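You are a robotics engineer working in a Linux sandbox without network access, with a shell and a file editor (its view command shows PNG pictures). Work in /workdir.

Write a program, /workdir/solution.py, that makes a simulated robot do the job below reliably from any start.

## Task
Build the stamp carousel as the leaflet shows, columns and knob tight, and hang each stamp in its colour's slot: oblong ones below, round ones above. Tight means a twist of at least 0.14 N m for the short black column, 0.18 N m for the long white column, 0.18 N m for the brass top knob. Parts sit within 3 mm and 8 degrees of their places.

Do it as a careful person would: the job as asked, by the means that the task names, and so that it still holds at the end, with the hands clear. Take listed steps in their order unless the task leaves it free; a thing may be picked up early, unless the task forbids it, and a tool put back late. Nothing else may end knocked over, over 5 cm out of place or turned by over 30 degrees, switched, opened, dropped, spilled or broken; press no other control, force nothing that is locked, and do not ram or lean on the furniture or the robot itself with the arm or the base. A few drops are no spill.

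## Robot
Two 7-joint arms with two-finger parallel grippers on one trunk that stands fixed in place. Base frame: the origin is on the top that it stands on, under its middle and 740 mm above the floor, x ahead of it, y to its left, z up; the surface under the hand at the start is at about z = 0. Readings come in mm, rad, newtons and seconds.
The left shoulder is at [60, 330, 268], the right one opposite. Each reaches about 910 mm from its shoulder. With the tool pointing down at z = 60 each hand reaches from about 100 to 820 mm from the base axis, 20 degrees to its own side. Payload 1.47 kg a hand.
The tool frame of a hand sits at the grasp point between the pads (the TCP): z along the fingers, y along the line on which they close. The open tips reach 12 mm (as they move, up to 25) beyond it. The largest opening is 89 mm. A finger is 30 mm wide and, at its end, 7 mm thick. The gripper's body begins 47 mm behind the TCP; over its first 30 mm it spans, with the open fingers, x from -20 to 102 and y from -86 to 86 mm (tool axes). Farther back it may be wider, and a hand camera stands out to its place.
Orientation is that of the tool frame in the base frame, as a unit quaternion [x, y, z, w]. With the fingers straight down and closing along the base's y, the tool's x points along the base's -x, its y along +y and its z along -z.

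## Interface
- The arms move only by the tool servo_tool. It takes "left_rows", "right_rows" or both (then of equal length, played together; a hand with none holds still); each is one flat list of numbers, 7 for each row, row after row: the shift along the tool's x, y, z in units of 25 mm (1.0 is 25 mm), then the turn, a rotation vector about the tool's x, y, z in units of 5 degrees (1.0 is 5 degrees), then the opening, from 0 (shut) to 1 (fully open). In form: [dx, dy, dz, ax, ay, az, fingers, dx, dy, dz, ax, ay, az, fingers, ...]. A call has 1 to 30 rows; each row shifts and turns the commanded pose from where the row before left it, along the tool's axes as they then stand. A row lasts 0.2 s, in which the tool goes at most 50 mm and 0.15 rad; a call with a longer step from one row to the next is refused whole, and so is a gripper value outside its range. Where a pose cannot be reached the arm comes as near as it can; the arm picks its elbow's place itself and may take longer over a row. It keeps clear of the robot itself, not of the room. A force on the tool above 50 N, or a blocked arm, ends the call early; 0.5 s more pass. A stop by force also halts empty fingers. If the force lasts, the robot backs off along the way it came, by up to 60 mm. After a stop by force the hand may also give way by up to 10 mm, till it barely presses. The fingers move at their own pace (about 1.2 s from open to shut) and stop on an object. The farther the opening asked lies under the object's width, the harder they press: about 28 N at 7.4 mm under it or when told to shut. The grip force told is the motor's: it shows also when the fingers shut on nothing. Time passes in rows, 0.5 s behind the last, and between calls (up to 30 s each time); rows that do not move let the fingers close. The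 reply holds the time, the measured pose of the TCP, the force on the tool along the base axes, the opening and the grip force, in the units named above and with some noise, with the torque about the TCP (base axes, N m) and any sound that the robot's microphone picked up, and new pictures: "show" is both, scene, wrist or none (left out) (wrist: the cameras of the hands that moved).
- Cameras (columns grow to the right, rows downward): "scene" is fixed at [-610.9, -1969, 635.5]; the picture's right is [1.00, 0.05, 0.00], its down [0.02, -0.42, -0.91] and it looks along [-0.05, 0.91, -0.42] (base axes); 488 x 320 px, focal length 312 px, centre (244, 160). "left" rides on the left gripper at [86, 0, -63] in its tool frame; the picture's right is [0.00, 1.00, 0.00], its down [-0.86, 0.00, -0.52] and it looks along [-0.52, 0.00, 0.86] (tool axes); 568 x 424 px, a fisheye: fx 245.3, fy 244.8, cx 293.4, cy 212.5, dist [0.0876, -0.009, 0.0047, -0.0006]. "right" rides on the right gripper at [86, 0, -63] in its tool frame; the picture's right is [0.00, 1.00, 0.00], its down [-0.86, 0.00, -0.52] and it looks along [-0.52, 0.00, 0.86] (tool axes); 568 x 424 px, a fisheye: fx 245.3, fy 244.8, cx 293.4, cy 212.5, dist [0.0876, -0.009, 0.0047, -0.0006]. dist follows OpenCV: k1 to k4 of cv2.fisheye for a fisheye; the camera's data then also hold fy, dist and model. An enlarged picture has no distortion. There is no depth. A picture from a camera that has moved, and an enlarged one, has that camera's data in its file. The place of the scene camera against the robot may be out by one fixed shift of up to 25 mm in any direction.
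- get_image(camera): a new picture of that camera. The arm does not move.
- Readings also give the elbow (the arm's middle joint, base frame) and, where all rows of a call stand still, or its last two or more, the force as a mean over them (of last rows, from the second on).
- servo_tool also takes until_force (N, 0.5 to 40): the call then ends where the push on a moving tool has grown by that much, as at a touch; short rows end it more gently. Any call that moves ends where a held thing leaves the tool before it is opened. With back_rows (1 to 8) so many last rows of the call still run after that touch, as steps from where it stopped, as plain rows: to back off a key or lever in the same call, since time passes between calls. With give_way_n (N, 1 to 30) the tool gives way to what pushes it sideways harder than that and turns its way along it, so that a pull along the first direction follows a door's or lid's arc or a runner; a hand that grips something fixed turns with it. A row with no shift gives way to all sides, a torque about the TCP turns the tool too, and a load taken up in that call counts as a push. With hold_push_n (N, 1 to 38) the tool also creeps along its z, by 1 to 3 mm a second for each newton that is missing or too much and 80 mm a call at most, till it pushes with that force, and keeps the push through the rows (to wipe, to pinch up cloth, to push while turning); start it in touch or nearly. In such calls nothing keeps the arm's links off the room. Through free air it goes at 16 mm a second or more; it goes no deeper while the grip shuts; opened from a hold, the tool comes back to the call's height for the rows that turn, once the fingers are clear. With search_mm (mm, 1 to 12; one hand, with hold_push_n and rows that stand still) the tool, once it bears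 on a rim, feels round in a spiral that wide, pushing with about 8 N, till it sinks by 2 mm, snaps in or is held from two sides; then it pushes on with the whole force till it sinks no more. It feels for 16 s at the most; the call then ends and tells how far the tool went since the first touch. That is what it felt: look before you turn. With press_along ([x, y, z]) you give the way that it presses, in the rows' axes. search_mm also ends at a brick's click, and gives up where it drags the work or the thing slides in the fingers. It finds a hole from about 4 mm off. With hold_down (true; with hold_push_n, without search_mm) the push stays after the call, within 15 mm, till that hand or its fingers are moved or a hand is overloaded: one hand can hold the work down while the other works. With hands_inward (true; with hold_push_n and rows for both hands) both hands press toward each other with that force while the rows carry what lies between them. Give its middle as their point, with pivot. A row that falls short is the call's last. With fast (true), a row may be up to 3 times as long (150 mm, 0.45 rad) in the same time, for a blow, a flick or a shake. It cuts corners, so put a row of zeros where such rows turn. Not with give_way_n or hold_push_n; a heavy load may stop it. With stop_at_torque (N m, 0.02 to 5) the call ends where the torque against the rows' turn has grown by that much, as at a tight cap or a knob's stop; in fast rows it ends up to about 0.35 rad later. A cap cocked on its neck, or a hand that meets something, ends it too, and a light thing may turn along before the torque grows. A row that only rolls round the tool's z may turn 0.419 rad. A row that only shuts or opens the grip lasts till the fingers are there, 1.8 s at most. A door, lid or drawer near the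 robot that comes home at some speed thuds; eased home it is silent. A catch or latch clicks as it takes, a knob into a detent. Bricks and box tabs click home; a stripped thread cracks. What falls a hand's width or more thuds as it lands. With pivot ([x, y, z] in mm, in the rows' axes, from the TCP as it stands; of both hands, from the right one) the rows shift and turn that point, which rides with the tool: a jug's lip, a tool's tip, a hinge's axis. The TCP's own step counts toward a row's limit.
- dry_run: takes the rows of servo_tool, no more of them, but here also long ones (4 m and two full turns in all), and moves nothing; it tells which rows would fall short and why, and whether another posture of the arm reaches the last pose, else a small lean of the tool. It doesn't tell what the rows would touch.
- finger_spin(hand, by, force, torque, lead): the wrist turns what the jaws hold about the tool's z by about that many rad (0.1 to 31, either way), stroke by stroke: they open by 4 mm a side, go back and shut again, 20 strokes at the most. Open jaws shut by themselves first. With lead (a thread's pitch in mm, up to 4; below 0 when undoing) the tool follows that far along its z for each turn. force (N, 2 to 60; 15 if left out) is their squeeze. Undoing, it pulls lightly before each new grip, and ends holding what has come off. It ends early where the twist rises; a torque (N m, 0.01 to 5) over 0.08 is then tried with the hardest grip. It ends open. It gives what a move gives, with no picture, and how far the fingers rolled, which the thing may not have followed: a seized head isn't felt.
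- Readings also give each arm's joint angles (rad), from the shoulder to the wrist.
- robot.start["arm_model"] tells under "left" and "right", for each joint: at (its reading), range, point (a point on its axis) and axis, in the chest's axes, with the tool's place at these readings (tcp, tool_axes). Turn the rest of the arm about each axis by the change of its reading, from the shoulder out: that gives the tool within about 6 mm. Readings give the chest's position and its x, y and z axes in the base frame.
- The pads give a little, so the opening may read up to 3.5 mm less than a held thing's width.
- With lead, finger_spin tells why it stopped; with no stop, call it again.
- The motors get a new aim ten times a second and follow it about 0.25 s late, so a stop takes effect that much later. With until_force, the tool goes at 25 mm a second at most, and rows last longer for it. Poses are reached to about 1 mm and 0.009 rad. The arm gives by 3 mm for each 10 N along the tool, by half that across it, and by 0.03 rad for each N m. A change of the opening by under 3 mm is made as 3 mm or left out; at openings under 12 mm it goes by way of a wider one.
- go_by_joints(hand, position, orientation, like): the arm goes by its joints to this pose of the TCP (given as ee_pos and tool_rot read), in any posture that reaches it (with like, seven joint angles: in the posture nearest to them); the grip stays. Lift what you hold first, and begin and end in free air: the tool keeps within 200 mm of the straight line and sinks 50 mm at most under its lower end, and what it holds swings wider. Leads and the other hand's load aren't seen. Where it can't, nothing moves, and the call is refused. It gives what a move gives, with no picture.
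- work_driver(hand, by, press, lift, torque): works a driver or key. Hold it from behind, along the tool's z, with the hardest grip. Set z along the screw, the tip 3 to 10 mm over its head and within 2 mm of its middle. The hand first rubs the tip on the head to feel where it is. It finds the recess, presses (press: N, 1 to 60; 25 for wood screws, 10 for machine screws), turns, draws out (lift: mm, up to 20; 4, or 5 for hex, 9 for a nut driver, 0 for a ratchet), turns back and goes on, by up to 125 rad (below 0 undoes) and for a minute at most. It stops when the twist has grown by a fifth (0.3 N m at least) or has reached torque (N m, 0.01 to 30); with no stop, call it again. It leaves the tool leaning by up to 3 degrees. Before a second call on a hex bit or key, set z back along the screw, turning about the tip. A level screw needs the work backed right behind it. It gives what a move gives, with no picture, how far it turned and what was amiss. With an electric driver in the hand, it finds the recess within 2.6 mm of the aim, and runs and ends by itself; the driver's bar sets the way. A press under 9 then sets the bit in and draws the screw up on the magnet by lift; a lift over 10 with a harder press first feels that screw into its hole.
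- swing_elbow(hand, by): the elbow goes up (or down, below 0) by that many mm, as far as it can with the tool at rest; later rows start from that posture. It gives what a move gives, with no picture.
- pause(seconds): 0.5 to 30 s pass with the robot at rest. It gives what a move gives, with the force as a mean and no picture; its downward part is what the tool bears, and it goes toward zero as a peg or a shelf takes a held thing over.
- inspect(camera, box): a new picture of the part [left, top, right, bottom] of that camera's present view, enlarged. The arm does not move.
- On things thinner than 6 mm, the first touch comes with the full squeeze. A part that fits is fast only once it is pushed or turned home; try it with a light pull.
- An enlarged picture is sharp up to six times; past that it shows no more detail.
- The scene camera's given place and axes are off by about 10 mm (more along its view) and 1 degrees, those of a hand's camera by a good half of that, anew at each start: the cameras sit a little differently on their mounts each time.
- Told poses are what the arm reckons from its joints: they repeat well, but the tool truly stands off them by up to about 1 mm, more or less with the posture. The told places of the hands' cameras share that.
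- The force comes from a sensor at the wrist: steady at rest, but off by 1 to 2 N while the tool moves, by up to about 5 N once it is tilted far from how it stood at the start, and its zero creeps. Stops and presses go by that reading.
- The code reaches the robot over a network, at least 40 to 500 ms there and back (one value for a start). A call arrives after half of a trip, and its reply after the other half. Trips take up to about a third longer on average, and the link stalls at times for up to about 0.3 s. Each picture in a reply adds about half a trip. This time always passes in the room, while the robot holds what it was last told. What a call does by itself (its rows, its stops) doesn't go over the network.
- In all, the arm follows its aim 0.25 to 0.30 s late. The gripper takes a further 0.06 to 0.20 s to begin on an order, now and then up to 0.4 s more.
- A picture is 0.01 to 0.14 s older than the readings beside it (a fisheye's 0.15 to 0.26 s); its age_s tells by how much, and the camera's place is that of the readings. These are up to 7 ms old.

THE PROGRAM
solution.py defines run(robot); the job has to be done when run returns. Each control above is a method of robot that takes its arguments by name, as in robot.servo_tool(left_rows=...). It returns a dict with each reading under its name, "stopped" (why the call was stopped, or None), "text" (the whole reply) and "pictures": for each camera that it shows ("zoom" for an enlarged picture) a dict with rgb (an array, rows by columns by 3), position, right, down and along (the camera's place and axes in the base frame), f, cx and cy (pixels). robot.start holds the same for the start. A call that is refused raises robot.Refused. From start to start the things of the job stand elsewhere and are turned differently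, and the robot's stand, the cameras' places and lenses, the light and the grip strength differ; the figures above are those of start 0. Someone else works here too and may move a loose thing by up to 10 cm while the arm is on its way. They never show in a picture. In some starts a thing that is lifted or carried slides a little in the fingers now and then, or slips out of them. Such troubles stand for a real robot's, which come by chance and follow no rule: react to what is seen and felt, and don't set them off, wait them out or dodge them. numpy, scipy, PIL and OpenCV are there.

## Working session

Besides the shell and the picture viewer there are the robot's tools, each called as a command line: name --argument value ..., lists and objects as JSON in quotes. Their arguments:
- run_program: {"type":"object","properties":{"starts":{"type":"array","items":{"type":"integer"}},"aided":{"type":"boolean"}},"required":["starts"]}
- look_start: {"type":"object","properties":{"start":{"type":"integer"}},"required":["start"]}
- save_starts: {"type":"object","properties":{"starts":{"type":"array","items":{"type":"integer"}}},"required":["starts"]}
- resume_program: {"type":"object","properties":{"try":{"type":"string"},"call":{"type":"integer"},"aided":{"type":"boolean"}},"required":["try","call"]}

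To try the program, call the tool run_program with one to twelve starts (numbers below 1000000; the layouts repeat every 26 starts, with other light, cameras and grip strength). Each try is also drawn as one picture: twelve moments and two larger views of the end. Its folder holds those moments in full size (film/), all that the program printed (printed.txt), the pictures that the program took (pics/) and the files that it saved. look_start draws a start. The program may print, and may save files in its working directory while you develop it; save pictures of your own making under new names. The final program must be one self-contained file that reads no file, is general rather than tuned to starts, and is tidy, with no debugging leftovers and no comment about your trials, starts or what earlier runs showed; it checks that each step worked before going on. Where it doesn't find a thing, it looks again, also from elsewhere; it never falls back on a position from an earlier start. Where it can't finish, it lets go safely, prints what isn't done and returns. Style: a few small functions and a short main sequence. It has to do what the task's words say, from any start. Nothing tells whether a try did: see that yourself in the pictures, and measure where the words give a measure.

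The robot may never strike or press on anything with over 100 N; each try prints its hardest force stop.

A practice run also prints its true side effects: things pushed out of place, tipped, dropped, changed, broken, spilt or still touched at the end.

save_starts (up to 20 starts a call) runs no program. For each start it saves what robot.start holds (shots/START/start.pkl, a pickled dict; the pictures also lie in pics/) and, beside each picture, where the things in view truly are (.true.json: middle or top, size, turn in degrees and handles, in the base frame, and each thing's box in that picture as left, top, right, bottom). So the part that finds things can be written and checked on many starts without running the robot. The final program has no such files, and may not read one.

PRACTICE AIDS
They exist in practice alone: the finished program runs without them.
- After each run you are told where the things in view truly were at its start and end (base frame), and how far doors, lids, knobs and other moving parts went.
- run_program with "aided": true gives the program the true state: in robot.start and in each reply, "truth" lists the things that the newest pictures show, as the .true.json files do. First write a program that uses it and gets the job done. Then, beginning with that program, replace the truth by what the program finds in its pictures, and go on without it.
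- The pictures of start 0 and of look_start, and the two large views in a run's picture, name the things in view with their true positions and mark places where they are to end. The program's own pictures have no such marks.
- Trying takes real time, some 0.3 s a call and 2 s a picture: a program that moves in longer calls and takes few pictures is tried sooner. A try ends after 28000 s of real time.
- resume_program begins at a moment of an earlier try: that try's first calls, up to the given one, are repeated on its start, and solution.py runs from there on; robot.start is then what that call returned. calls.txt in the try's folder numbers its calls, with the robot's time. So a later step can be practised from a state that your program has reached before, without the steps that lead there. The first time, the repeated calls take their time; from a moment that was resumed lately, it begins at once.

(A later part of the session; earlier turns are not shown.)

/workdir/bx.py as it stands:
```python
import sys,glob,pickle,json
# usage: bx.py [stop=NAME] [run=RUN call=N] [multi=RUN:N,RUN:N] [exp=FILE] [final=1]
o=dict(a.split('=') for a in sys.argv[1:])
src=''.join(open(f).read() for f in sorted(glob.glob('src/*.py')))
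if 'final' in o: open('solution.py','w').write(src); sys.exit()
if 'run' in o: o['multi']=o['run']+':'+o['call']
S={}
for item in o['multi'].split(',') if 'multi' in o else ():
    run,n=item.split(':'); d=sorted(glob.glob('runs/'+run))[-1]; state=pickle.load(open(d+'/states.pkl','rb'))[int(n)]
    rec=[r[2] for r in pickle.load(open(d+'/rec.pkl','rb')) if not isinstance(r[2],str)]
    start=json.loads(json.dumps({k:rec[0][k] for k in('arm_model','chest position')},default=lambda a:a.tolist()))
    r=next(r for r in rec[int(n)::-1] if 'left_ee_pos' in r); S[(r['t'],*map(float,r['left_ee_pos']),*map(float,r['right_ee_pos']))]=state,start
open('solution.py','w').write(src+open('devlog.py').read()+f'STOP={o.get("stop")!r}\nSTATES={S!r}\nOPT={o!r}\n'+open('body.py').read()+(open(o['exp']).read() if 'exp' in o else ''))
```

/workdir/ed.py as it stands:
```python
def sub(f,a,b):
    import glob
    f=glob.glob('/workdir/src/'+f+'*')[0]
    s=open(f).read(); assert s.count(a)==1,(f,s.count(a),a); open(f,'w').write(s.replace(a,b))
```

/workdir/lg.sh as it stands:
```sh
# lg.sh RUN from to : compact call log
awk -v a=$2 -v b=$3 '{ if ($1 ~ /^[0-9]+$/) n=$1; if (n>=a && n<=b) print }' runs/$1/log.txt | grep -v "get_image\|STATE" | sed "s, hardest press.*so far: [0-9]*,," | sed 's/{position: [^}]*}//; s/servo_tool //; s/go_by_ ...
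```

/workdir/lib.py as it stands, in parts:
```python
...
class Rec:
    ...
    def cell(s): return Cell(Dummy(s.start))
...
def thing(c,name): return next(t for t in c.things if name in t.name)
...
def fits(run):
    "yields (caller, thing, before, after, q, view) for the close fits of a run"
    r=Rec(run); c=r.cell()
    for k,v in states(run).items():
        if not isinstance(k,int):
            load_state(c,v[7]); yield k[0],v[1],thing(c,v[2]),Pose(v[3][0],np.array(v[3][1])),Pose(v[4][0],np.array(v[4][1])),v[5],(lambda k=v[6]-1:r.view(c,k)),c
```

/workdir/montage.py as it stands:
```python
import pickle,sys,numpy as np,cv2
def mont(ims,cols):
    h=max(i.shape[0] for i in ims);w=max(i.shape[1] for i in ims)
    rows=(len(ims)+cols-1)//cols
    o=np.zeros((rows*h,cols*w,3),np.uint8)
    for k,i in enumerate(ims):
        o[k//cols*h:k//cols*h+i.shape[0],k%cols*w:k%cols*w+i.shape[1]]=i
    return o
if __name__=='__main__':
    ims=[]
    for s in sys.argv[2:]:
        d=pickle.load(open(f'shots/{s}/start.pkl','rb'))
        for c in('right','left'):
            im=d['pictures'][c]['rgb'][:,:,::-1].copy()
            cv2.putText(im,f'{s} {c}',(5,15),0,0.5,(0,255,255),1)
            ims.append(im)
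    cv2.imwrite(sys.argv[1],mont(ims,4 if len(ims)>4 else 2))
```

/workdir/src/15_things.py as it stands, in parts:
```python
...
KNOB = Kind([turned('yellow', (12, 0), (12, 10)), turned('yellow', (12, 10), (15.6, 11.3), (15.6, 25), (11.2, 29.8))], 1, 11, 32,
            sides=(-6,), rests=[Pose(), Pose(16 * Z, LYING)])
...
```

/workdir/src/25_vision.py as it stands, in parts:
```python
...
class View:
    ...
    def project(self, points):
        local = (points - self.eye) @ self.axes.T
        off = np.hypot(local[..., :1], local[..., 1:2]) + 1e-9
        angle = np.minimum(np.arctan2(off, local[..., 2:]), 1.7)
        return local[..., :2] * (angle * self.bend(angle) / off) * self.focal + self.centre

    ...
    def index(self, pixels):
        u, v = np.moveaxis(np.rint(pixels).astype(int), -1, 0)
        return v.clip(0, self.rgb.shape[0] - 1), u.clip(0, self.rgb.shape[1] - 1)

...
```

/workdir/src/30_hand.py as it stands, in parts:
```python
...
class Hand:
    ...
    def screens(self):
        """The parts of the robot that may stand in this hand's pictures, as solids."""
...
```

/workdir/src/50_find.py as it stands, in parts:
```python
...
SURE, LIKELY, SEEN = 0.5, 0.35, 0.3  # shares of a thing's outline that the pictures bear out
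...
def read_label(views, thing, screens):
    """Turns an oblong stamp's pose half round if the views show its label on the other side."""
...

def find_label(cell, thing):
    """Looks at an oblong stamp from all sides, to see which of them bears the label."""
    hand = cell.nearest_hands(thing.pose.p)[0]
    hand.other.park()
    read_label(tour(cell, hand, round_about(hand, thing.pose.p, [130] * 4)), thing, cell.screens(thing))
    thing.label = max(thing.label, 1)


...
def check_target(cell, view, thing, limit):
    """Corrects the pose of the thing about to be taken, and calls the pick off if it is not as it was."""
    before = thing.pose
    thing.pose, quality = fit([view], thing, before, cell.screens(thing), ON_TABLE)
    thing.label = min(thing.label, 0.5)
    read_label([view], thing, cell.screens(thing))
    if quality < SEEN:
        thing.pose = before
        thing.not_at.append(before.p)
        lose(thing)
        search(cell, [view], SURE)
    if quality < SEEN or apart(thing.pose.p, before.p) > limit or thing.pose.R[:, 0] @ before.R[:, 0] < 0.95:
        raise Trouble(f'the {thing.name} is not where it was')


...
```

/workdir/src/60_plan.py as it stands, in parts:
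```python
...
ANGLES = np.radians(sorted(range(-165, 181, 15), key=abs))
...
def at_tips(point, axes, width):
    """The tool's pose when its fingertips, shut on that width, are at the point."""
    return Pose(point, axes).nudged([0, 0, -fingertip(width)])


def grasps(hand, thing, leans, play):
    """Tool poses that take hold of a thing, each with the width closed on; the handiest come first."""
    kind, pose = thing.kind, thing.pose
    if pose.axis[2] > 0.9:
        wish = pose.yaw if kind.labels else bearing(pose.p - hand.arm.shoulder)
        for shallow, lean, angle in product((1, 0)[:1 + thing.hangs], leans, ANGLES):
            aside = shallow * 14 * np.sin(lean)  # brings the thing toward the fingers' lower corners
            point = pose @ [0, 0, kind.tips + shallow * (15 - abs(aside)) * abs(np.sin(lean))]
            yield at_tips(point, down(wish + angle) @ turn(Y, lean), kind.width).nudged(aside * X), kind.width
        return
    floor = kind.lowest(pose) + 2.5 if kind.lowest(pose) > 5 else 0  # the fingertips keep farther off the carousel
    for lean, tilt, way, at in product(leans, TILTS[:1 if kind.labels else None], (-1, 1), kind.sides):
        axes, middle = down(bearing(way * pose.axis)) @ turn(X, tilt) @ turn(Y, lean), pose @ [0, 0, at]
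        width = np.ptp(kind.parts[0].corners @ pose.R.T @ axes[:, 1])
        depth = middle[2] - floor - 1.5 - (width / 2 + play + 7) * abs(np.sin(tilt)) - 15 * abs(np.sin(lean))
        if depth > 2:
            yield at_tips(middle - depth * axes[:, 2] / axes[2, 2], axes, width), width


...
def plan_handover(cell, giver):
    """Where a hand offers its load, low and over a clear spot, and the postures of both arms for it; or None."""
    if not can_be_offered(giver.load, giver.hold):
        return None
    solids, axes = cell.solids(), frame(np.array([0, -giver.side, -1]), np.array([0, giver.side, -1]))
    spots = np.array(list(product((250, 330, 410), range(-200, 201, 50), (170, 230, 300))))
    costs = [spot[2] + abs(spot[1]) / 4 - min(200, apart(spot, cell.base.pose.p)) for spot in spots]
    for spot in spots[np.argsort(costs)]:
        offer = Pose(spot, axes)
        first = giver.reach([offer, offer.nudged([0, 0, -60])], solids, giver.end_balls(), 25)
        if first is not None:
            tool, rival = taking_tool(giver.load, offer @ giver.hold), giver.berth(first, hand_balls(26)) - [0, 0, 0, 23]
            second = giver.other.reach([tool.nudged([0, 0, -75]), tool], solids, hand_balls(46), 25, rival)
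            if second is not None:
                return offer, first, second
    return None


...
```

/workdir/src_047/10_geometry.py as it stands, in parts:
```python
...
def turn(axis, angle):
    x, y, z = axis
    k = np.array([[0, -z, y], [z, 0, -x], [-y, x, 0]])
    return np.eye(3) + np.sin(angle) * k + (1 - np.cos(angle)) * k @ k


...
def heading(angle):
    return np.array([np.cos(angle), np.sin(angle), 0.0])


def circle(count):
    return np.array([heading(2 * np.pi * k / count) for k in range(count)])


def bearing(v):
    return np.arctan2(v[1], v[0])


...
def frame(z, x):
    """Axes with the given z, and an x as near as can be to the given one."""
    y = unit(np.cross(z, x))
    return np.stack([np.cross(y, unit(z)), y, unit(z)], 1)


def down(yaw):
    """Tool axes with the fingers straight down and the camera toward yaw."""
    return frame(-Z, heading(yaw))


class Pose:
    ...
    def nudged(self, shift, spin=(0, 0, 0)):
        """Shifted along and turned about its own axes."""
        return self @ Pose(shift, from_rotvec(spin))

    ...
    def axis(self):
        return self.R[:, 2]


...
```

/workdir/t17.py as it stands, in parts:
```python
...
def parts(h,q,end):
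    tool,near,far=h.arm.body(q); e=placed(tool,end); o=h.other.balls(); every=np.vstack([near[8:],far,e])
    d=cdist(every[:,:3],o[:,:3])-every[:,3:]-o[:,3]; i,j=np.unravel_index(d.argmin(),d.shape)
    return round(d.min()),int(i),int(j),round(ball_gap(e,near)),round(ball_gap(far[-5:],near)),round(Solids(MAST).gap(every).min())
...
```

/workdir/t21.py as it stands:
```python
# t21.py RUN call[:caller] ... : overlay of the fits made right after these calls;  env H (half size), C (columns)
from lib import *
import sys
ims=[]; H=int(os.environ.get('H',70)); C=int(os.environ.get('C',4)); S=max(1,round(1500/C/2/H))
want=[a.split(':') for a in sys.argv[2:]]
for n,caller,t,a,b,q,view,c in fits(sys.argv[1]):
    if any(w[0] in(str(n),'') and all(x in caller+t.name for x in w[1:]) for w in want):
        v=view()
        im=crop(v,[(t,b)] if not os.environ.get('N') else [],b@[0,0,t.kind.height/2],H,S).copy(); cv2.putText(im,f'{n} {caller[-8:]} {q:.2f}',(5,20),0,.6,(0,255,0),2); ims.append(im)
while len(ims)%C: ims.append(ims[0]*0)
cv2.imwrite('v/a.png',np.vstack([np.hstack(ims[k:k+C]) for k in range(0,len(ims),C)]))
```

```bash
cd /workdir && N=1 H=45 C=4 python3 t21.py 051_start212 ":check_target:knob" 2>&1 | tail -3; python3 -c "
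import cv2; a=cv2.imread('v/a.png'); print(a.shape); cv2.imwrite('v/a.png',a[:a.shape[1]//4*3])"
```

```text
(1800, 1440, 3)
```

View /workdir/v/a.png

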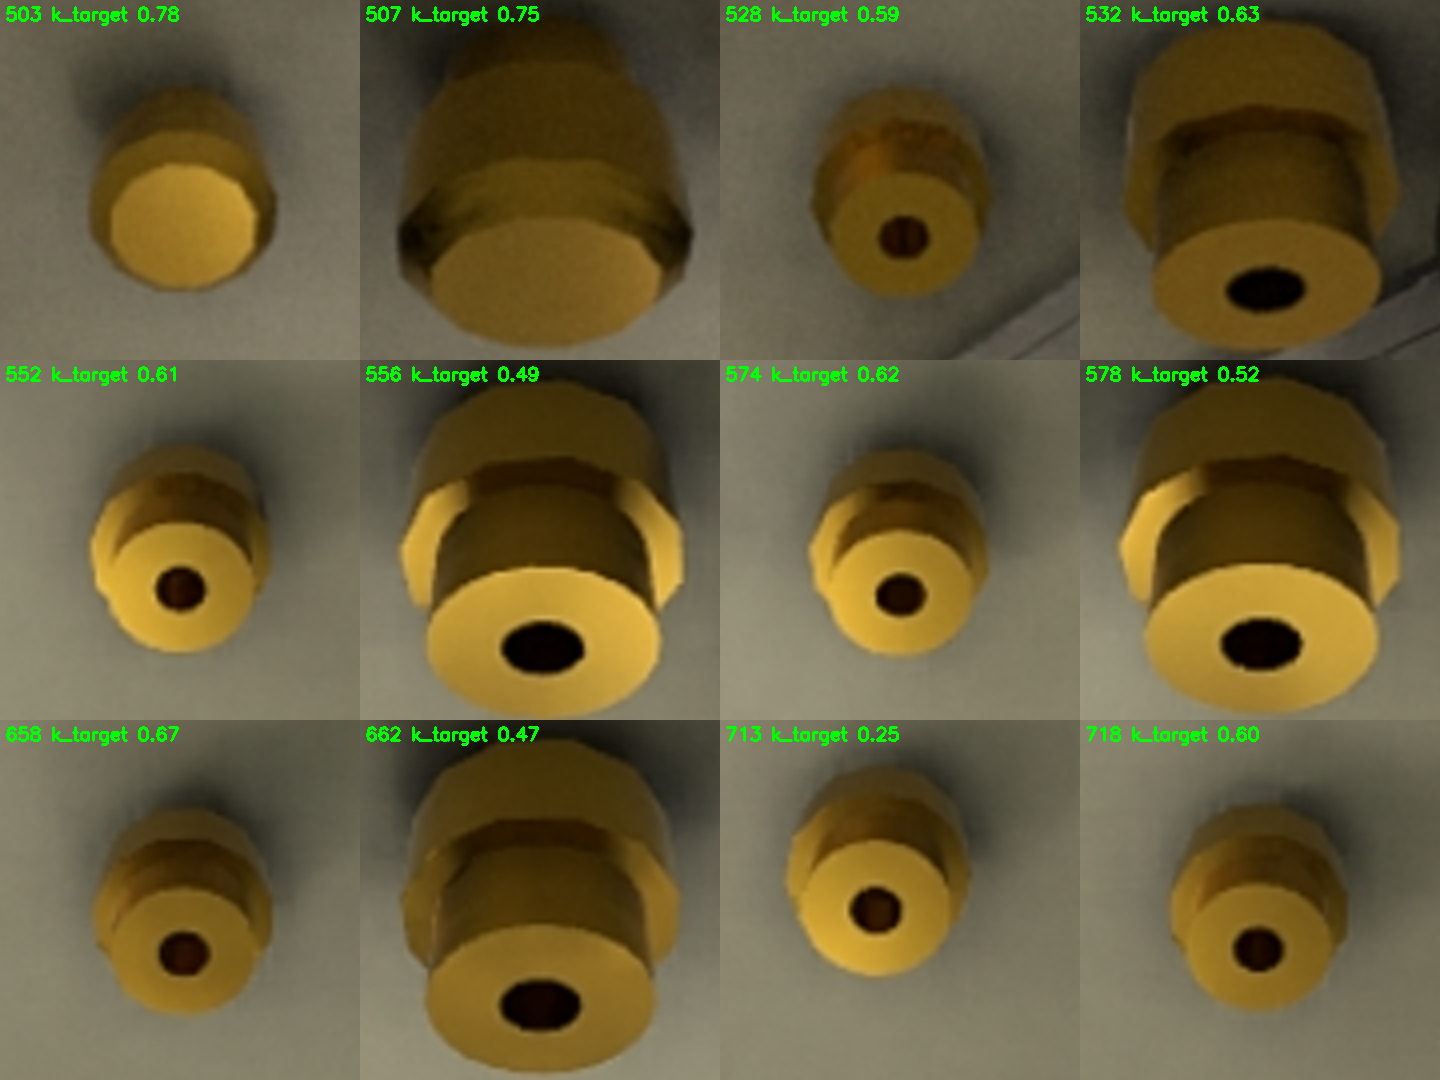

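```bash
cd /workdir && python3 - <<'E'
from ed import sub
sub('50','''def find_label(cell, thing):''','''def read_hole(view, thing):
    """Turns a standing knob's pose over if the view shows that its hole is at the other end."""
    if thing.kind is KNOB and abs(thing.pose.axis[2]) > 0.9:
        top_up = thing.pose.axis[2] > 0
        spots = thing.pose @ (KNOB.height * top_up * Z + np.vstack([circle(6), 3.5 * circle(10)]))
        inner, outer = (view.rgb[view.index(view.project(points))].sum(-1)
                        for points in (spots, spots[:, None] + 6.5 * circle(8)))
        if (inner < 0.6 * outer.min(1)).any() == top_up:
            thing.pose = thing.pose @ Pose(KNOB.height * Z, turn(Y, np.pi))


def find_label(cell, thing):''')
sub('50','''    read_label([view], thing, cell.screens(thing))
    if quality < SEEN:''','''    read_label([view], thing, cell.screens(thing))
    read_hole(view, thing)
    if quality < SEEN:''')
sub('60','''    kind, pose = thing.kind, thing.pose
    if pose.axis[2] > 0.9:
        wish = pose.yaw if kind.labels else bearing(pose.p - hand.arm.shoulder)
        for shallow, lean, angle in product((1, 0)[:1 + thing.hangs], leans, ANGLES):
            aside = shallow * 14 * np.sin(lean)  # brings the thing toward the fingers' lower corners
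            point = pose @ [0, 0, kind.tips + shallow * (15 - abs(aside)) * abs(np.sin(lean))]
            yield at_tips(point, down(wish + angle) @ turn(Y, lean), kind.width).nudged(aside * X), kind.width
        return
    floor =''','''    axis = thing.pose.axis[2]
    if abs(axis) < 0.9:
        return grasps_lying(thing, leans, play)
    wish = thing.pose.yaw if thing.kind.labels else bearing(thing.pose.p - hand.arm.shoulder)
    return grasps_standing(thing, leans, wish) if axis > 0 else grasps_upturned(thing, wish)


def grasps_standing(thing, leans, wish):
    kind = thing.kind
    for shallow, lean, angle in product((1, 0)[:1 + thing.hangs], leans, ANGLES):
        aside = shallow * 14 * np.sin(lean)  # brings the thing toward the fingers' lower corners
        point = thing.pose @ [0, 0, kind.tips + shallow * (15 - abs(aside)) * abs(np.sin(lean))]
        yield at_tips(point, down(wish + angle) @ turn(Y, lean), kind.width).nudged(aside * X), kind.width


def grasps_upturned(knob, wish):
    """By its neck from the side, to be handed over; else from above, to be put elsewhere."""
    neck = 2 * knob.kind.parts[0].half[0]
    for yaw in wish + ANGLES:
        axes = down(yaw) @ turn(Y, 1.05)
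        yield at_tips(knob.pose @ (9 * Z) + 4 * heading(yaw) + 15 * axes[:, 0], axes, neck), neck
    for yaw in wish + ANGLES:
        yield at_tips(knob.pose @ (22 * Z), down(yaw), knob.kind.width), knob.kind.width


def grasps_lying(thing, leans, play):
    kind, pose = thing.kind, thing.pose
    floor =''')
sub('60','''    solids, axes = cell.solids(), frame(np.array([0, -giver.side, -1]), np.array([0, giver.side, -1]))
''','''    tilt = np.pi / 4 + np.arcsin(giver.hold.axis[2]) / 2  # the same for both hands
    solids, axes = cell.solids(), down(giver.side * np.pi / 2) @ turn(Y, -tilt)
''')
E
cat > t89.py <<'E'
# hole test over all knob check_target fits
from lib import *
import sys
for run in sys.argv[1:]:
    o=[]
    for n,caller,t,a,b,q,view,c in fits(run):
        if t.kind is KNOB and caller=='check_target' and abs(b.axis[2])>.9:
            v=view(); spots=b@(KNOB.height*Z+np.vstack([circle(6),3.5*circle(10)]))
            i,u=(v.rgb[v.index(v.project(p))].sum(-1) for p in (spots,spots[:,None]+6.5*circle(8)))
            o.append('%.2f'%(i/u.min(1)).min()+('?' if q<.3 else ''))
    print(run,*o)
E
python3 t89.py $(ls runs | grep "^05[01]\|^04[6-9]") 2>&1 | tail -60
```

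```text
046_start80 1.00 1.00 1.01 1.03
046_start81 1.09 0.99 1.05 1.33
046_start83 1.03 1.02 1.02 1.01
046_start84 1.11 1.02
046_start85 1.01 1.16
046_start86 0.99 0.99
047_start87 1.05 1.15
047_start88 1.13 1.09 1.08 1.03
047_start89 1.05 1.10
047_start90 1.01 1.07
047_start91 1.07 1.04 0.96 0.99
047_start93 1.07 1.01
047_start94
048_start87
049_start93 1.08 0.99 1.00 0.99
050_start95
050_start97
050_start98
050_start99
051_start208 0.98 1.06
051_start209 1.01 1.01
051_start212 1.07 1.03 0.16 0.02 0.12 0.02 0.11 0.02 0.18 0.07 1.17? 0.12 0.02 0.14 0.02 2.32? 0.15 0.03 0.24 0.07
051_start222 1.03 1.01
051_start225 1.01 1.02
051_start226 1.03 1.00 1.06 1.17
051_start227 1.04 1.04 1.07 1.02
051_start228 1.06 1.06 1.03 1.03? 1.02 0.97 1.01 1.03
051_start229 1.01 1.01
051_start230 0.95 0.98
051_start231 0.92 0.88
051_start232 1.03 1.01 0.97 0.99
```

```bash
cd /workdir && cat body.py && python3 bx.py run=051_start212 call=512 "stop=brass knob" && grep -n "STATE 51[0-3]" runs/051_start212/log.txt; sed -n 510,514p runs/051_start212/calls.txt | cut -c1-150
```

```text
import builtins as _b
_states={}
def _P(p): return None if p is None else (p.p.tolist(),p.R.tolist())
def _U(p): return None if p is None else Pose(p[0],np.array(p[1]))
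def dump(c):
    return dict(middle=c.middle.tolist(),leaflet=None if c.leaflet is None else c.leaflet.tolist(),shaken=c.shaken,wound=float(c.wound),
      things=[(_P(t.pose),_P(t.last_seen),bool(t.seated),bool(t.tight),float(t.label)) for t in c.things],
      hands=[(h.bias.tolist(),h.mount.tolist(),h.table_colour.tolist(),_P(h.aim),float(h.opening),h.load and c.things.index(h.load),_P(h.hold),h.rest.tolist()) for h in c.hands])
def undump(c,s):
    c.middle=np.array(s['middle']); c.leaflet=np.array(s.get('leaflet') or c.middle+[219,-20,0]); c.shaken=s["shaken"]; c.wound=s.get("wound",0)
    for t,(a,b,d,e,f) in zip(c.things,s['things']): t.pose,t.last_seen,t.seated,t.tight,t.label=_U(a),_U(b),d,e,f
    for h,(a,b,tc,d,e,f,g,i) in zip(c.hands,s['hands']):
        h.bias,h.mount,h.table_colour,h.aim,h.opening,h.load,h.hold,h.rest=np.array(a),np.array(b),np.float32(tc),_U(d),e,f and c.things[f],_U(g),np.array(i)
def _hook(robot):
    G=globals(); note=robot.note; quiet=[0]
    def step(name,text):
        f=G[name]
        def g(*a):
            note('==',name,text(*a)); return f(*a)
        G[name]=g
    step('take',lambda c,p:f'{p.thing.name} {p.hand.name} at {p.thing.pose.p} open {p.opening} hold axis {p.hold.axis.round(2).tolist()} d {np.degrees(p.hold.inverse().yaw):.0f}')
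    for n in('hand_over','set_down','seat'): step(n,lambda c,h,*a:f'{h.load.name} {h.name}')
    step('locate',lambda c,t:t.name); step('find_label',lambda c,t:t.name); step('check_seat',lambda c,h,t:t.name)
    step('push_home',lambda c,h,*a:f'{a[-1].name} {h.name}')
    for n in('find_carousel','check_all','leave','back_off'): step(n,lambda c:'')
    for n in('candidates','base_in'):
        def hush(*a,f=G[n]):
            quiet[0]+=1
            try: return f(*a)
            finally: quiet[0]-=1
        G[n]=hush
    f0=fit
    def fit_(views,thing,pose,screens,freedom,axes=np.eye(3),*a,**k):
        p,q=f0(views,thing,pose,screens,freedom,axes,*a,**k)
        if not quiet[0]:
            m=thing.kind.main.middle
            note(f'fit {_sys._getframe(1).f_code.co_name} {thing.name} q{q:.2f} d{(p@m-pose@m)@axes} w{np.degrees(rotvec(p.R@pose.R.T)@axes)} at{p.p}')
            _states[robot.n,len(_states)]=('fit',_sys._getframe(1).f_code.co_name,thing.name,_P(pose),_P(p),q,robot.npic,dump(views[0].hand.cell))
        return p,q
    G['fit']=fit_
    h0=check_hold
    def check_hold_(cell,view,hand):
        a=hand.hold; d=dump(cell); quiet[0]+=1
        try: h0(cell,view,hand)
        finally: quiet[0]-=1
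        b=hand.hold; t=hand.load; m=t.kind.main.middle; q=f0([view],t,hand.pose@b,cell.screens(t),IN_HAND,hand.pose.R,(1.5,))[1]
        note(f'fit check_hold {t.name} q{q:.2f} d{b@m-a@m} w{np.degrees(rotvec(b.R@a.R.T))} at{(hand.pose@b).p}')
        _states[robot.n,len(_states)]=('fit','check_hold',t.name,_P(hand.pose@a),_P(hand.pose@b),q,robot.npic,d)
    G['check_hold']=check_hold_
    s0=search
    def search_(cell,views,lowest):
        lost=cell.lost(); finds=s0(cell,views,lowest); len(lost)>5 and note('leaflet',cell.leaflet is not None and cell.leaflet-cell.middle)
        for t in lost: note('search',t.name,'LOST' if not t.pose else f'{t.pose.p} ax{t.pose.axis} yaw {np.degrees(t.pose.yaw):.0f} lab {t.label:.1f}',' '.join('%.2f%s'%(r,'*' if t.pose and apart(p.p,t.pose.p)<1e-6 else '') for r,th,p in sorted(finds,key=lambda f:-f[0]) if th is t))
        return finds
    G['search']=search_
    a0=advance
    def advance_(cell,thing):
        _states[robot.n]=dump(cell); note('STATE',robot.n); t0=_time.process_time()
        if thing.name==STOP: raise SystemExit
        a0(cell,thing)
    G['advance']=advance_
    def print_(*a,**k):
        if k: return _b.print(*a,**k)
        _b.print(f'[{robot.n}]',*a); note('!!',*a); quiet.append(str(a))
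        if sum('nowhere' in x for x in quiet[1:])>2: raise SystemExit
    G['print']=print_
_run=run
def run(robot):
    r=robot.start; STATE=None
    if STATES:
        STATE,START=STATES[min(STATES,key=lambda k:np.abs(np.r_[r.get('t',0),r['left_ee_pos'],r['right_ee_pos']]-k).sum())]
        robot.start=dict(START,**robot.start)
    globals()['ROBOT']=robot=Logged(robot)
    _hook(robot)
    if STATE: globals()['survey']=lambda cell:undump(cell,STATE)
    try: _run(robot)
    except SystemExit: pass
    except Exception as e: robot.note(_tb.format_exc()); _b.print('CRASH',repr(e)[:200])
    finally: robot.close(); _pickle.dump(_states,open('states.pkl','wb'))
607:# STATE 512
510 1036.6 s servo_tool
511 1038.3 s servo_tool
512 1039.3 s servo_tool
513 1042.8 s go_by_joints
514 1043.9 s pause
```

resume_program --try "051_start212" --call 512

```text
start 212: the program ran to its end; ended at 1039 s after 0 calls; force stops 0; side effects: none; picture: runs/052_start212/film.png
truly, at the start (base frame, mm): large slotted disc middle [251.0, 469.0, 8.0], turned 33.0 degrees; red oblong stamp middle [336.0, -18.0, 33.0], turned 150.0 degrees; orange oblong stamp middle [124.0, 100.0, 33.0], turned -27.0 degrees; yellow oblong stamp middle [432.0, 184.0, 33.0], turned 121.0 degrees; green oblong stamp middle [166.0, -276.0, 33.0], turned 121.0 degrees; teal oblong stamp middle [403.0, -347.0, 33.0], turned -168.0 degrees; blue oblong stamp middle [263.0, 3.0, 33.0], turned -4.0 degrees; purple oblong stamp middle [249.0, -167.0, 33.0], turned 143.0 degrees; black oblong stamp middle [478.0, -219.0, 33.0], turned 23.0 degrees; small slotted disc middle [589.0, 523.0, 8.0], turned 108.0 degrees; red round stamp middle [398.0, -116.0, 33.0], turned -141.0 degrees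; white round stamp middle [464.0, -59.0, 33.0], turned 96.0 degrees; green round stamp middle [53.0, -125.0, 33.0], turned -87.0 degrees; yellow round stamp middle [389.0, -182.0, 33.0], turned -129.0 degrees; blue round stamp middle [447.0, 68.0, 33.0], turned -79.0 degrees; black round stamp middle [312.0, -177.0, 33.0], turned 9.0 degrees
truly, at the end (base frame, mm): large slotted disc middle [314.0, 110.0, 94.0], turned -89.0 degrees; red oblong stamp middle [316.0, 36.0, 79.0], turned 1.0 degrees; orange oblong stamp middle [367.0, 59.0, 79.0], turned 48.0 degrees; yellow oblong stamp middle [388.0, 112.0, 79.0], turned 91.0 degrees; green oblong stamp middle [365.0, 165.0, 79.0], turned 133.0 degrees; teal oblong stamp middle [313.0, 184.0, 79.0], turned -178.0 degrees; blue oblong stamp middle [260.0, 161.0, 79.0], turned -134.0 degrees; purple oblong stamp middle [239.0, 109.0, 79.0], turned -90.0 degrees; black oblong stamp middle [262.0, 57.0, 79.0], turned -44.0 degrees; small slotted disc middle [314.0, 110.0, 184.0], turned -84.0 degrees; red round stamp middle [398.0, -116.0, 33.0], turned -141.0 degrees; white round stamp middle [464.0, -59.0, 33.0], turned 96.0 degrees; green round stamp middle [53.0, -125.0, 33.0], turned -87.0 degrees; yellow round stamp middle [389.0, -182.0, 33.0], turned -129.0 degrees; blue round stamp middle [317.0, -114.0, 33.0], turned -104.0 degrees; black round stamp middle [312.0, -177.0, 33.0], turned 9.0 degrees
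```

```bash
cd /workdir && python3 bx.py run=051_start212 call=512 "stop=red round stamp"
```

```text
(no output)
```

resume_program --try "051_start212" --call 512

```text
start 212: the program ran to its end; ended at 1317 s after 78 calls; force stops 0; side effects: none; picture: runs/053_start212/film.png
truly, at the start (base frame, mm): large slotted disc middle [251.0, 469.0, 8.0], turned 33.0 degrees; red oblong stamp middle [336.0, -18.0, 33.0], turned 150.0 degrees; orange oblong stamp middle [124.0, 100.0, 33.0], turned -27.0 degrees; yellow oblong stamp middle [432.0, 184.0, 33.0], turned 121.0 degrees; green oblong stamp middle [166.0, -276.0, 33.0], turned 121.0 degrees; teal oblong stamp middle [403.0, -347.0, 33.0], turned -168.0 degrees; blue oblong stamp middle [263.0, 3.0, 33.0], turned -4.0 degrees; purple oblong stamp middle [249.0, -167.0, 33.0], turned 143.0 degrees; black oblong stamp middle [478.0, -219.0, 33.0], turned 23.0 degrees; small slotted disc middle [589.0, 523.0, 8.0], turned 108.0 degrees; red round stamp middle [398.0, -116.0, 33.0], turned -141.0 degrees; white round stamp middle [464.0, -59.0, 33.0], turned 96.0 degrees; green round stamp middle [53.0, -125.0, 33.0], turned -87.0 degrees; yellow round stamp middle [389.0, -182.0, 33.0], turned -129.0 degrees; blue round stamp middle [447.0, 68.0, 33.0], turned -79.0 degrees; black round stamp middle [312.0, -177.0, 33.0], turned 9.0 degrees
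truly, at the end (base frame, mm): large slotted disc middle [314.0, 110.0, 94.0], turned -90.0 degrees; red oblong stamp middle [315.0, 36.0, 79.0], turned 0.0 degrees; orange oblong stamp middle [366.0, 58.0, 79.0], turned 47.0 degrees; yellow oblong stamp middle [389.0, 110.0, 79.0], turned 90.0 degrees; green oblong stamp middle [366.0, 164.0, 79.0], turned 132.0 degrees; teal oblong stamp middle [314.0, 184.0, 79.0], turned -179.0 degrees; blue oblong stamp middle [261.0, 162.0, 79.0], turned -135.0 degrees; purple oblong stamp middle [239.0, 110.0, 79.0], turned -91.0 degrees; black oblong stamp middle [261.0, 58.0, 79.0], turned -45.0 degrees; small slotted disc middle [314.0, 110.0, 184.0], turned -91.0 degrees; red round stamp middle [398.0, -116.0, 33.0], turned -141.0 degrees; white round stamp middle [464.0, -59.0, 33.0], turned 96.0 degrees; green round stamp middle [53.0, -125.0, 33.0], turned -87.0 degrees; yellow round stamp middle [389.0, -182.0, 33.0], turned -129.0 degrees; blue round stamp middle [317.0, -114.0, 33.0], turned -104.0 degrees; black round stamp middle [312.0, -177.0, 33.0], turned 9.0 degrees
[16] Trying again: the brass knob is not where it was.
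```

```bash
cd /workdir && W=170 sh lg.sh 053_start212 12 80
```

```text
# fit settle brass knob q0.14 d[ 0.2 -1.4  0. ] w[0. 0. 0.] at[393.   75.4  12. ]
# fit settle brass knob q0.17 d[-1.6 -0.8 -0. ] w[ 1.8 -6.5  0. ] at[393.5  76.7  12.1]
# fit settle brass knob q0.22 d[ 1.6 -2.8  0. ] w[0. 0. 0.] at[379.2 119.5  89. ]
# fit settle brass knob q0.17 d[ 1.2 -0.8  1.3] w[10.2  5.4  0. ] at[377.1 125.1  90.7]
# fit settle brass knob q0.30 d[ 0.8 -1.4  0. ] w[0. 0. 0.] at[393.5 121.   89. ]
# fit settle brass knob q0.28 d[ 0.4 -2.8 -2.1] w[24.  -8.1  0. ] at[395.8 127.7  88.8]
# fit settle brass knob q0.21 d[-2.3 -1.   0. ] w[0. 0. 0.] at[400.5 106.5  89. ]
# fit settle brass knob q0.25 d[-1.   2.5  2. ] w[-17.    1.6   0. ] at[401.3 104.2  91.9]
# fit settle brass knob q0.32 d[ 0.5 -1.1  0. ] w[ 0.   0.  -3.6] at[388.1 107.3 105. ]
# fit settle brass knob q0.32 d[-0.8  0.3 -2.5] w[-6.7 23.6  0. ] at[386.8 107.9  96.3]
# fit settle brass knob q0.24 d[-3.2 -1.7  0. ] w[ 0.  0. -0.] at[385.2 114.8 105. ]
# fit settle brass knob q0.25 d[-3.2  4.2 -1.5] w[ 8.5  0.3 -0. ] at[385.3 109.8 101.7]
# fit settle brass knob q0.23 d[ 0.8 -2.2  0. ] w[ 0.   0.  -0.8] at[392.8 116.1 105. ]
# fit settle brass knob q0.24 d[-0.5 -1.3 -1.2] w[-5.2 -5.8 -0. ] at[392.3 115.2 106.5]
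# fit settle brass knob q0.18 d[-1.8  0.9  0. ] w[0. 0. 0.] at[376.1 159.5 179. ]
# fit settle brass knob q0.18 d[-1.2  1.6 -0.7] w[-6.9  3.1  0. ] at[375.6 157.8 178.5]
# fit settle brass knob q0.21 d[ 0.2 -2.6  0. ] w[0. 0. 0.] at[336.4 121.6 179. ]
# fit settle brass knob q0.15 d[-0.8  1.5  0. ] w[ 0.  0. -7.] at[383.8 168.7 195. ]
# fit settle brass knob q0.16 d[ 3.3 -0.1  0.2] w[-2.  12.9  0. ] at[382.9 167.1 193.8]
# fit settle brass knob q0.19 d[-0.9 -0.5  0. ] w[ 0.   0.  -5.8] at[370.3 154.2 195. ]
# fit settle brass knob q0.20 d[1.8 0.3 0.1] w[-3.2 -0.6 -0. ] at[372.3 154.5 197.1]
# search brass knob [493.5 107.1   0. ] ax[0. 0. 1.] yaw 0 lab 0.0 0.57* 0.57* 0.54 0.54 0.50 0.50 0.50 0.50 0.49 0.49 0.49 0.49 0.49 0.49 0.47 0.47 0.47 0.47 0.46 0.45 0
# == take brass knob left at [493.5 107.1   0. ] open 50 hold axis [0.0, 0.0, -1.0] d 138
13 1060.5 L {n:1,o:50} p[443.6,250.2,215.0] F[-0.5,0.2,-0.2] w50.0
14 1062.8 go L  p[493.4,107.7,109.9] F[-0.6,0.2,-0.3] w50.0 dq0.01 j[0.48,0.22,-0.0,2.13,0.0,0.79,2.88]
# fit check_target brass knob q0.58 d[-3.6 -0.3  0. ] w[0. 0. 0.] at[489.9 106.8   0. ]
# !! Trying again:the brass knob is not where it was.
# == back_off 
17 1065.1 L {n:2,d:[0.0,0.0,-40.0],o:50} p[493.8,107.6,150.1] F[-0.5,0.2,-0.2] w50.0
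# == take brass knob left at [489.9 106.8  29.8] open 36 hold axis [-0.87, -0.0, 0.5] d -108
18 1067.2 L {n:1,o:36} p[493.7,106.7,150.2] F[-0.5,0.0,-0.3] w36.0
19 1071.1 go L  p[439.5,115.9,150.1] F[-0.3,0.4,0.0] w36.0 dq0.06 j[0.17,0.07,0.06,2.27,0.74,1.04,0.23]
20 1075.2 go L  p[473.3,159.0,71.4] F[0.0,0.7,0.4] w36.0 dq0.01 j[0.04,0.25,-0.01,2.5,1.66,0.97,-2.68]
# fit check_target brass knob q0.71 d[4.3 1.1 0. ] w[0. 0. 0.] at[494.2 108.   29.8]
23 1077.3 L {n:1,d:[0.1,-4.4,0.2],o:36} p[477.6,159.9,71.6] F[-0.1,0.7,0.2] w36.0
24 1080.0 L {uf:3,n:2,d:[-0.0,-0.0,51.2],o:36} p[490.4,117.6,45.9] F[-0.1,0.8,0.1] w36.0
# fit check_target brass knob q0.77 d[ 0.3 -0.1  0. ] w[0. 0. 0.] at[494.5 107.9  29.8]
27 1082.7 L {n:1,o:0} p[490.6,117.7,46.0] F[0.0,1.1,0.6] w23.6
28 1084.3 L {n:4,d:[73.7,0.0,-42.3],o:0} p[490.8,117.6,131.2] F[-0.3,0.8,-1.6] w23.6
# == hand_over brass knob left
REFUSED go ['left'] {'position':[410.0, -50.0, 300.0]} [0.57, -0.17, 0.0, 2.32, 1.34, 0.84, 1.24] it found no way there; nothing moved
29 1087.5 go L  p[464.5,27.5,212.5] F[-0.1,0.7,-1.5] w23.6 dq0.12 j[0.22,-0.03,0.15,2.39,1.5,0.87,-0.62]
30 1090.4 go L  p[409.9,-49.6,299.9] F[0.0,0.8,-1.1] w23.6 dq0.02 j[0.56,-0.18,0.02,2.32,1.35,0.84,1.24]
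# fit check_hold brass knob q0.52 d[ 0.  -0.1  0. ] w[ 0. -0. -0.] at[410.  -68.8 298.8]
33 1093.1 R {n:1,o:52} p[315.4,-352.8,356.2] F[-0.5,-0.7,0.6] w51.6
34 1094.6 go R  p[308.6,-226.9,368.1] F[-0.4,-0.9,0.2] w51.6 dq0.02 j[-0.09,-0.72,-0.0,2.32,0.52,1.66,-0.18]
35 1096.0 go R  p[411.1,-162.1,353.5] F[-0.2,-0.9,0.5] w51.6 dq0.02 j[-0.1,-0.39,-0.01,2.35,1.04,1.47,-0.38]
36 1099.6 R {uf:4,n:3,d:[0.0,0.0,75.0],o:52} p[410.5,-97.1,316.0] F[-0.2,-0.8,0.7] w51.6
37 1101.1 R {n:1,o:0} p[410.5,-97.4,315.8] F[0.1,-1.6,0.6] w32.0
38 1102.3 L {n:1,o:46} p[410.2,-50.3,300.0] F[0.0,0.6,0.2] w46.0
39 1103.3 L {n:2,d:[-0.0,-0.0,-60.0],o:46} p[409.7,2.3,329.7] F[-0.2,0.7,0.0] w46.0
40 1105.2 go L  p[428.5,308.8,341.5] F[0.1,0.5,0.2] w46.0 dq0.01 j[-0.25,-0.53,-0.04,2.33,0.61,1.27,0.66]
41 1106.9 go L  p[198.0,546.1,356.4] F[-0.2,0.3,-0.1] w46.0 dq0.03 j[-0.97,-0.75,-0.02,2.3,-0.01,1.59,0.02]
# == seat brass knob right
42 1109.1 go R  p[313.4,108.8,277.0] F[-0.5,-0.7,0.8] w32.0 dq0.03 j[1.02,0.1,0.03,1.79,-0.0,1.26,0.01]
# fit check_hold brass knob q0.67 d[-1.1 -0.1 -2.2] w[ 0.   1.4 -0. ] at[312.8 105.9 244.1]
# fit check_carousel small disc q0.58 d[0.8 0.6 0. ] w[0.  0.  0.3] at[313.6 107.4 176. ]
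45 1111.4 R {n:1,d:[1.4,0.1,2.2],o:0,w:[-0.0,-1.0,-0.0]} p[313.5,110.2,274.2] F[-0.3,-0.6,0.8] w32.0
46 1113.6 R {uf:3,n:2,d:[0.9,-0.0,36.0],o:0} p[313.6,110.1,238.6] F[-0.1,-0.8,0.8] w32.0
47 1115.3 R {uf:3,n:10,d:[0.4,-0.0,15.0],o:0} p[314.6,111.3,232.3] F[2.0,2.3,0.7] w32.0 TOUCH6
48 1117.4 R {n:7,d:[-0.0,-0.0,0.2],o:0,w:[0.0,-0.0,34.0]} p[315.3,110.3,232.3] F[1.7,1.7,0.8] w32.0
49 1119.3 R {uf:3,n:9,d:[-0.1,0.1,-8.0],o:0} p[315.3,110.2,232.3] F[2.1,0.9,0.8] w32.0 TOUCH7
50 1185.2 finger_spin R {by:31,force:15,torque:0.25,lead:1.25} p[313.9,110.3,228.6] F[-0.1,-0.4,0.8] w47.6 j[0.82,0.14,0.24,1.86,-0.03,1.15,2.72] fingers rolled:17.802 st
51 1249.2 finger_spin R {by:31,force:15,torque:0.25,lead:1.25} p[313.6,109.6,225.4] F[-0.2,-0.7,0.4] w47.6 j[0.76,0.13,0.3,1.89,-0.04,1.12,2.72] fingers rolled:15.708 str
52 1285.4 finger_spin R {by:31,force:15,torque:0.25,lead:1.25} p[313.9,110.6,224.6] F[-0.1,-0.9,0.3] w47.6 j[0.55,0.15,0.53,1.89,-0.08,1.12,-0.52] fingers rolled:3.7 stro
53 1286.9 R {n:1,o:0} p[313.9,110.6,224.6] F[-0.2,-0.9,0.3] w31.6
54 1288.1 R {n:3,o:0,w:[0.0,0.0,2.0]} p[313.9,110.6,224.6] F[-0.1,-0.6,0.2] w31.6
55 1289.3 R {n:3,o:0,w:[0.0,0.0,2.0]} p[313.9,110.7,224.6] F[-0.1,-0.8,0.6] w31.6
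56 1290.6 R {n:3,o:0,w:[0.0,0.0,2.0]} p[313.9,110.7,224.6] F[-0.1,-0.9,0.3] w31.6
57 1291.8 R {n:3,o:0,w:[0.0,0.0,2.0]} p[313.9,110.8,224.6] F[0.1,-0.6,0.1] w31.6
58 1293.0 R {n:3,o:0,w:[0.0,0.0,2.0]} p[314.0,110.9,224.6] F[0.3,-0.5,0.5] w31.6
59 1294.3 R {n:1,o:48} p[314.0,110.9,224.5] F[0.0,-0.8,0.3] w47.6
# == check_seat brass knob
62 1296.6 R {n:2,d:[0.0,0.0,-48.8],o:48} p[313.8,110.4,273.5] F[-0.2,-0.6,0.2] w47.6
# fit find_on_carousel brass knob q0.63 d[-1.2  0.5 -0.3] w[ 0.1  0.2 -0. ] at[313.2 108.1 191.7]
# == find_carousel 
63 1297.5 L {n:1,o:46} p[198.2,545.1,356.3] F[0.1,0.0,0.2] w46.0
64 1298.9 R {n:3,d:[0.1,-0.3,-68.4],o:48} p[314.1,110.1,341.4] F[0.0,-0.9,0.1] w47.6
65 1300.9 go R  p[314.4,-354.1,356.2] F[-0.2,-0.8,0.5] w47.6 dq0.01 j[-0.09,-0.75,0.0,2.3,0.0,1.59,0.01]
66 1304.5 go L  p[312.7,106.5,341.6] F[0.0,0.3,0.2] w46.0 dq0.00 j[0.72,-0.48,0.0,2.17,0.0,1.45,-2.36]
69 1308.3 go L  p[312.8,106.1,341.8] F[-0.2,0.2,0.2] w46.0 dq0.01 j[0.71,-0.48,0.01,2.17,0.01,1.45,-0.79]
72 1312.2 go L  p[312.9,106.8,341.5] F[-0.1,0.2,0.2] w46.0 dq0.06 j[0.67,-0.48,0.04,2.17,0.02,1.45,0.77]
75 1316.1 go L  p[313.3,106.8,342.1] F[-0.3,0.4,0.1] w46.0 dq0.06 j[0.66,-0.48,0.05,2.16,0.02,1.46,2.33]
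# fit settle small disc q0.58 d[0.2 0.5 0. ] w[ 0.   0.  -7.4] at[313.1 107.3 176. ]
# fit find_carousel large disc q0.64 d[ 0.1 -0.3  0. ] w[ 0.   0.  -0.7] at[313.2 107.   86. ]
# fit find_carousel small disc q0.60 d[-0.1  0.3  0. ] w[0.  0.  0.7] at[313.1 107.3 176. ]
# real time 350
```

```bash
cd /workdir && python3 bx.py && cp -r src src_054
```

```text
(no output)
```

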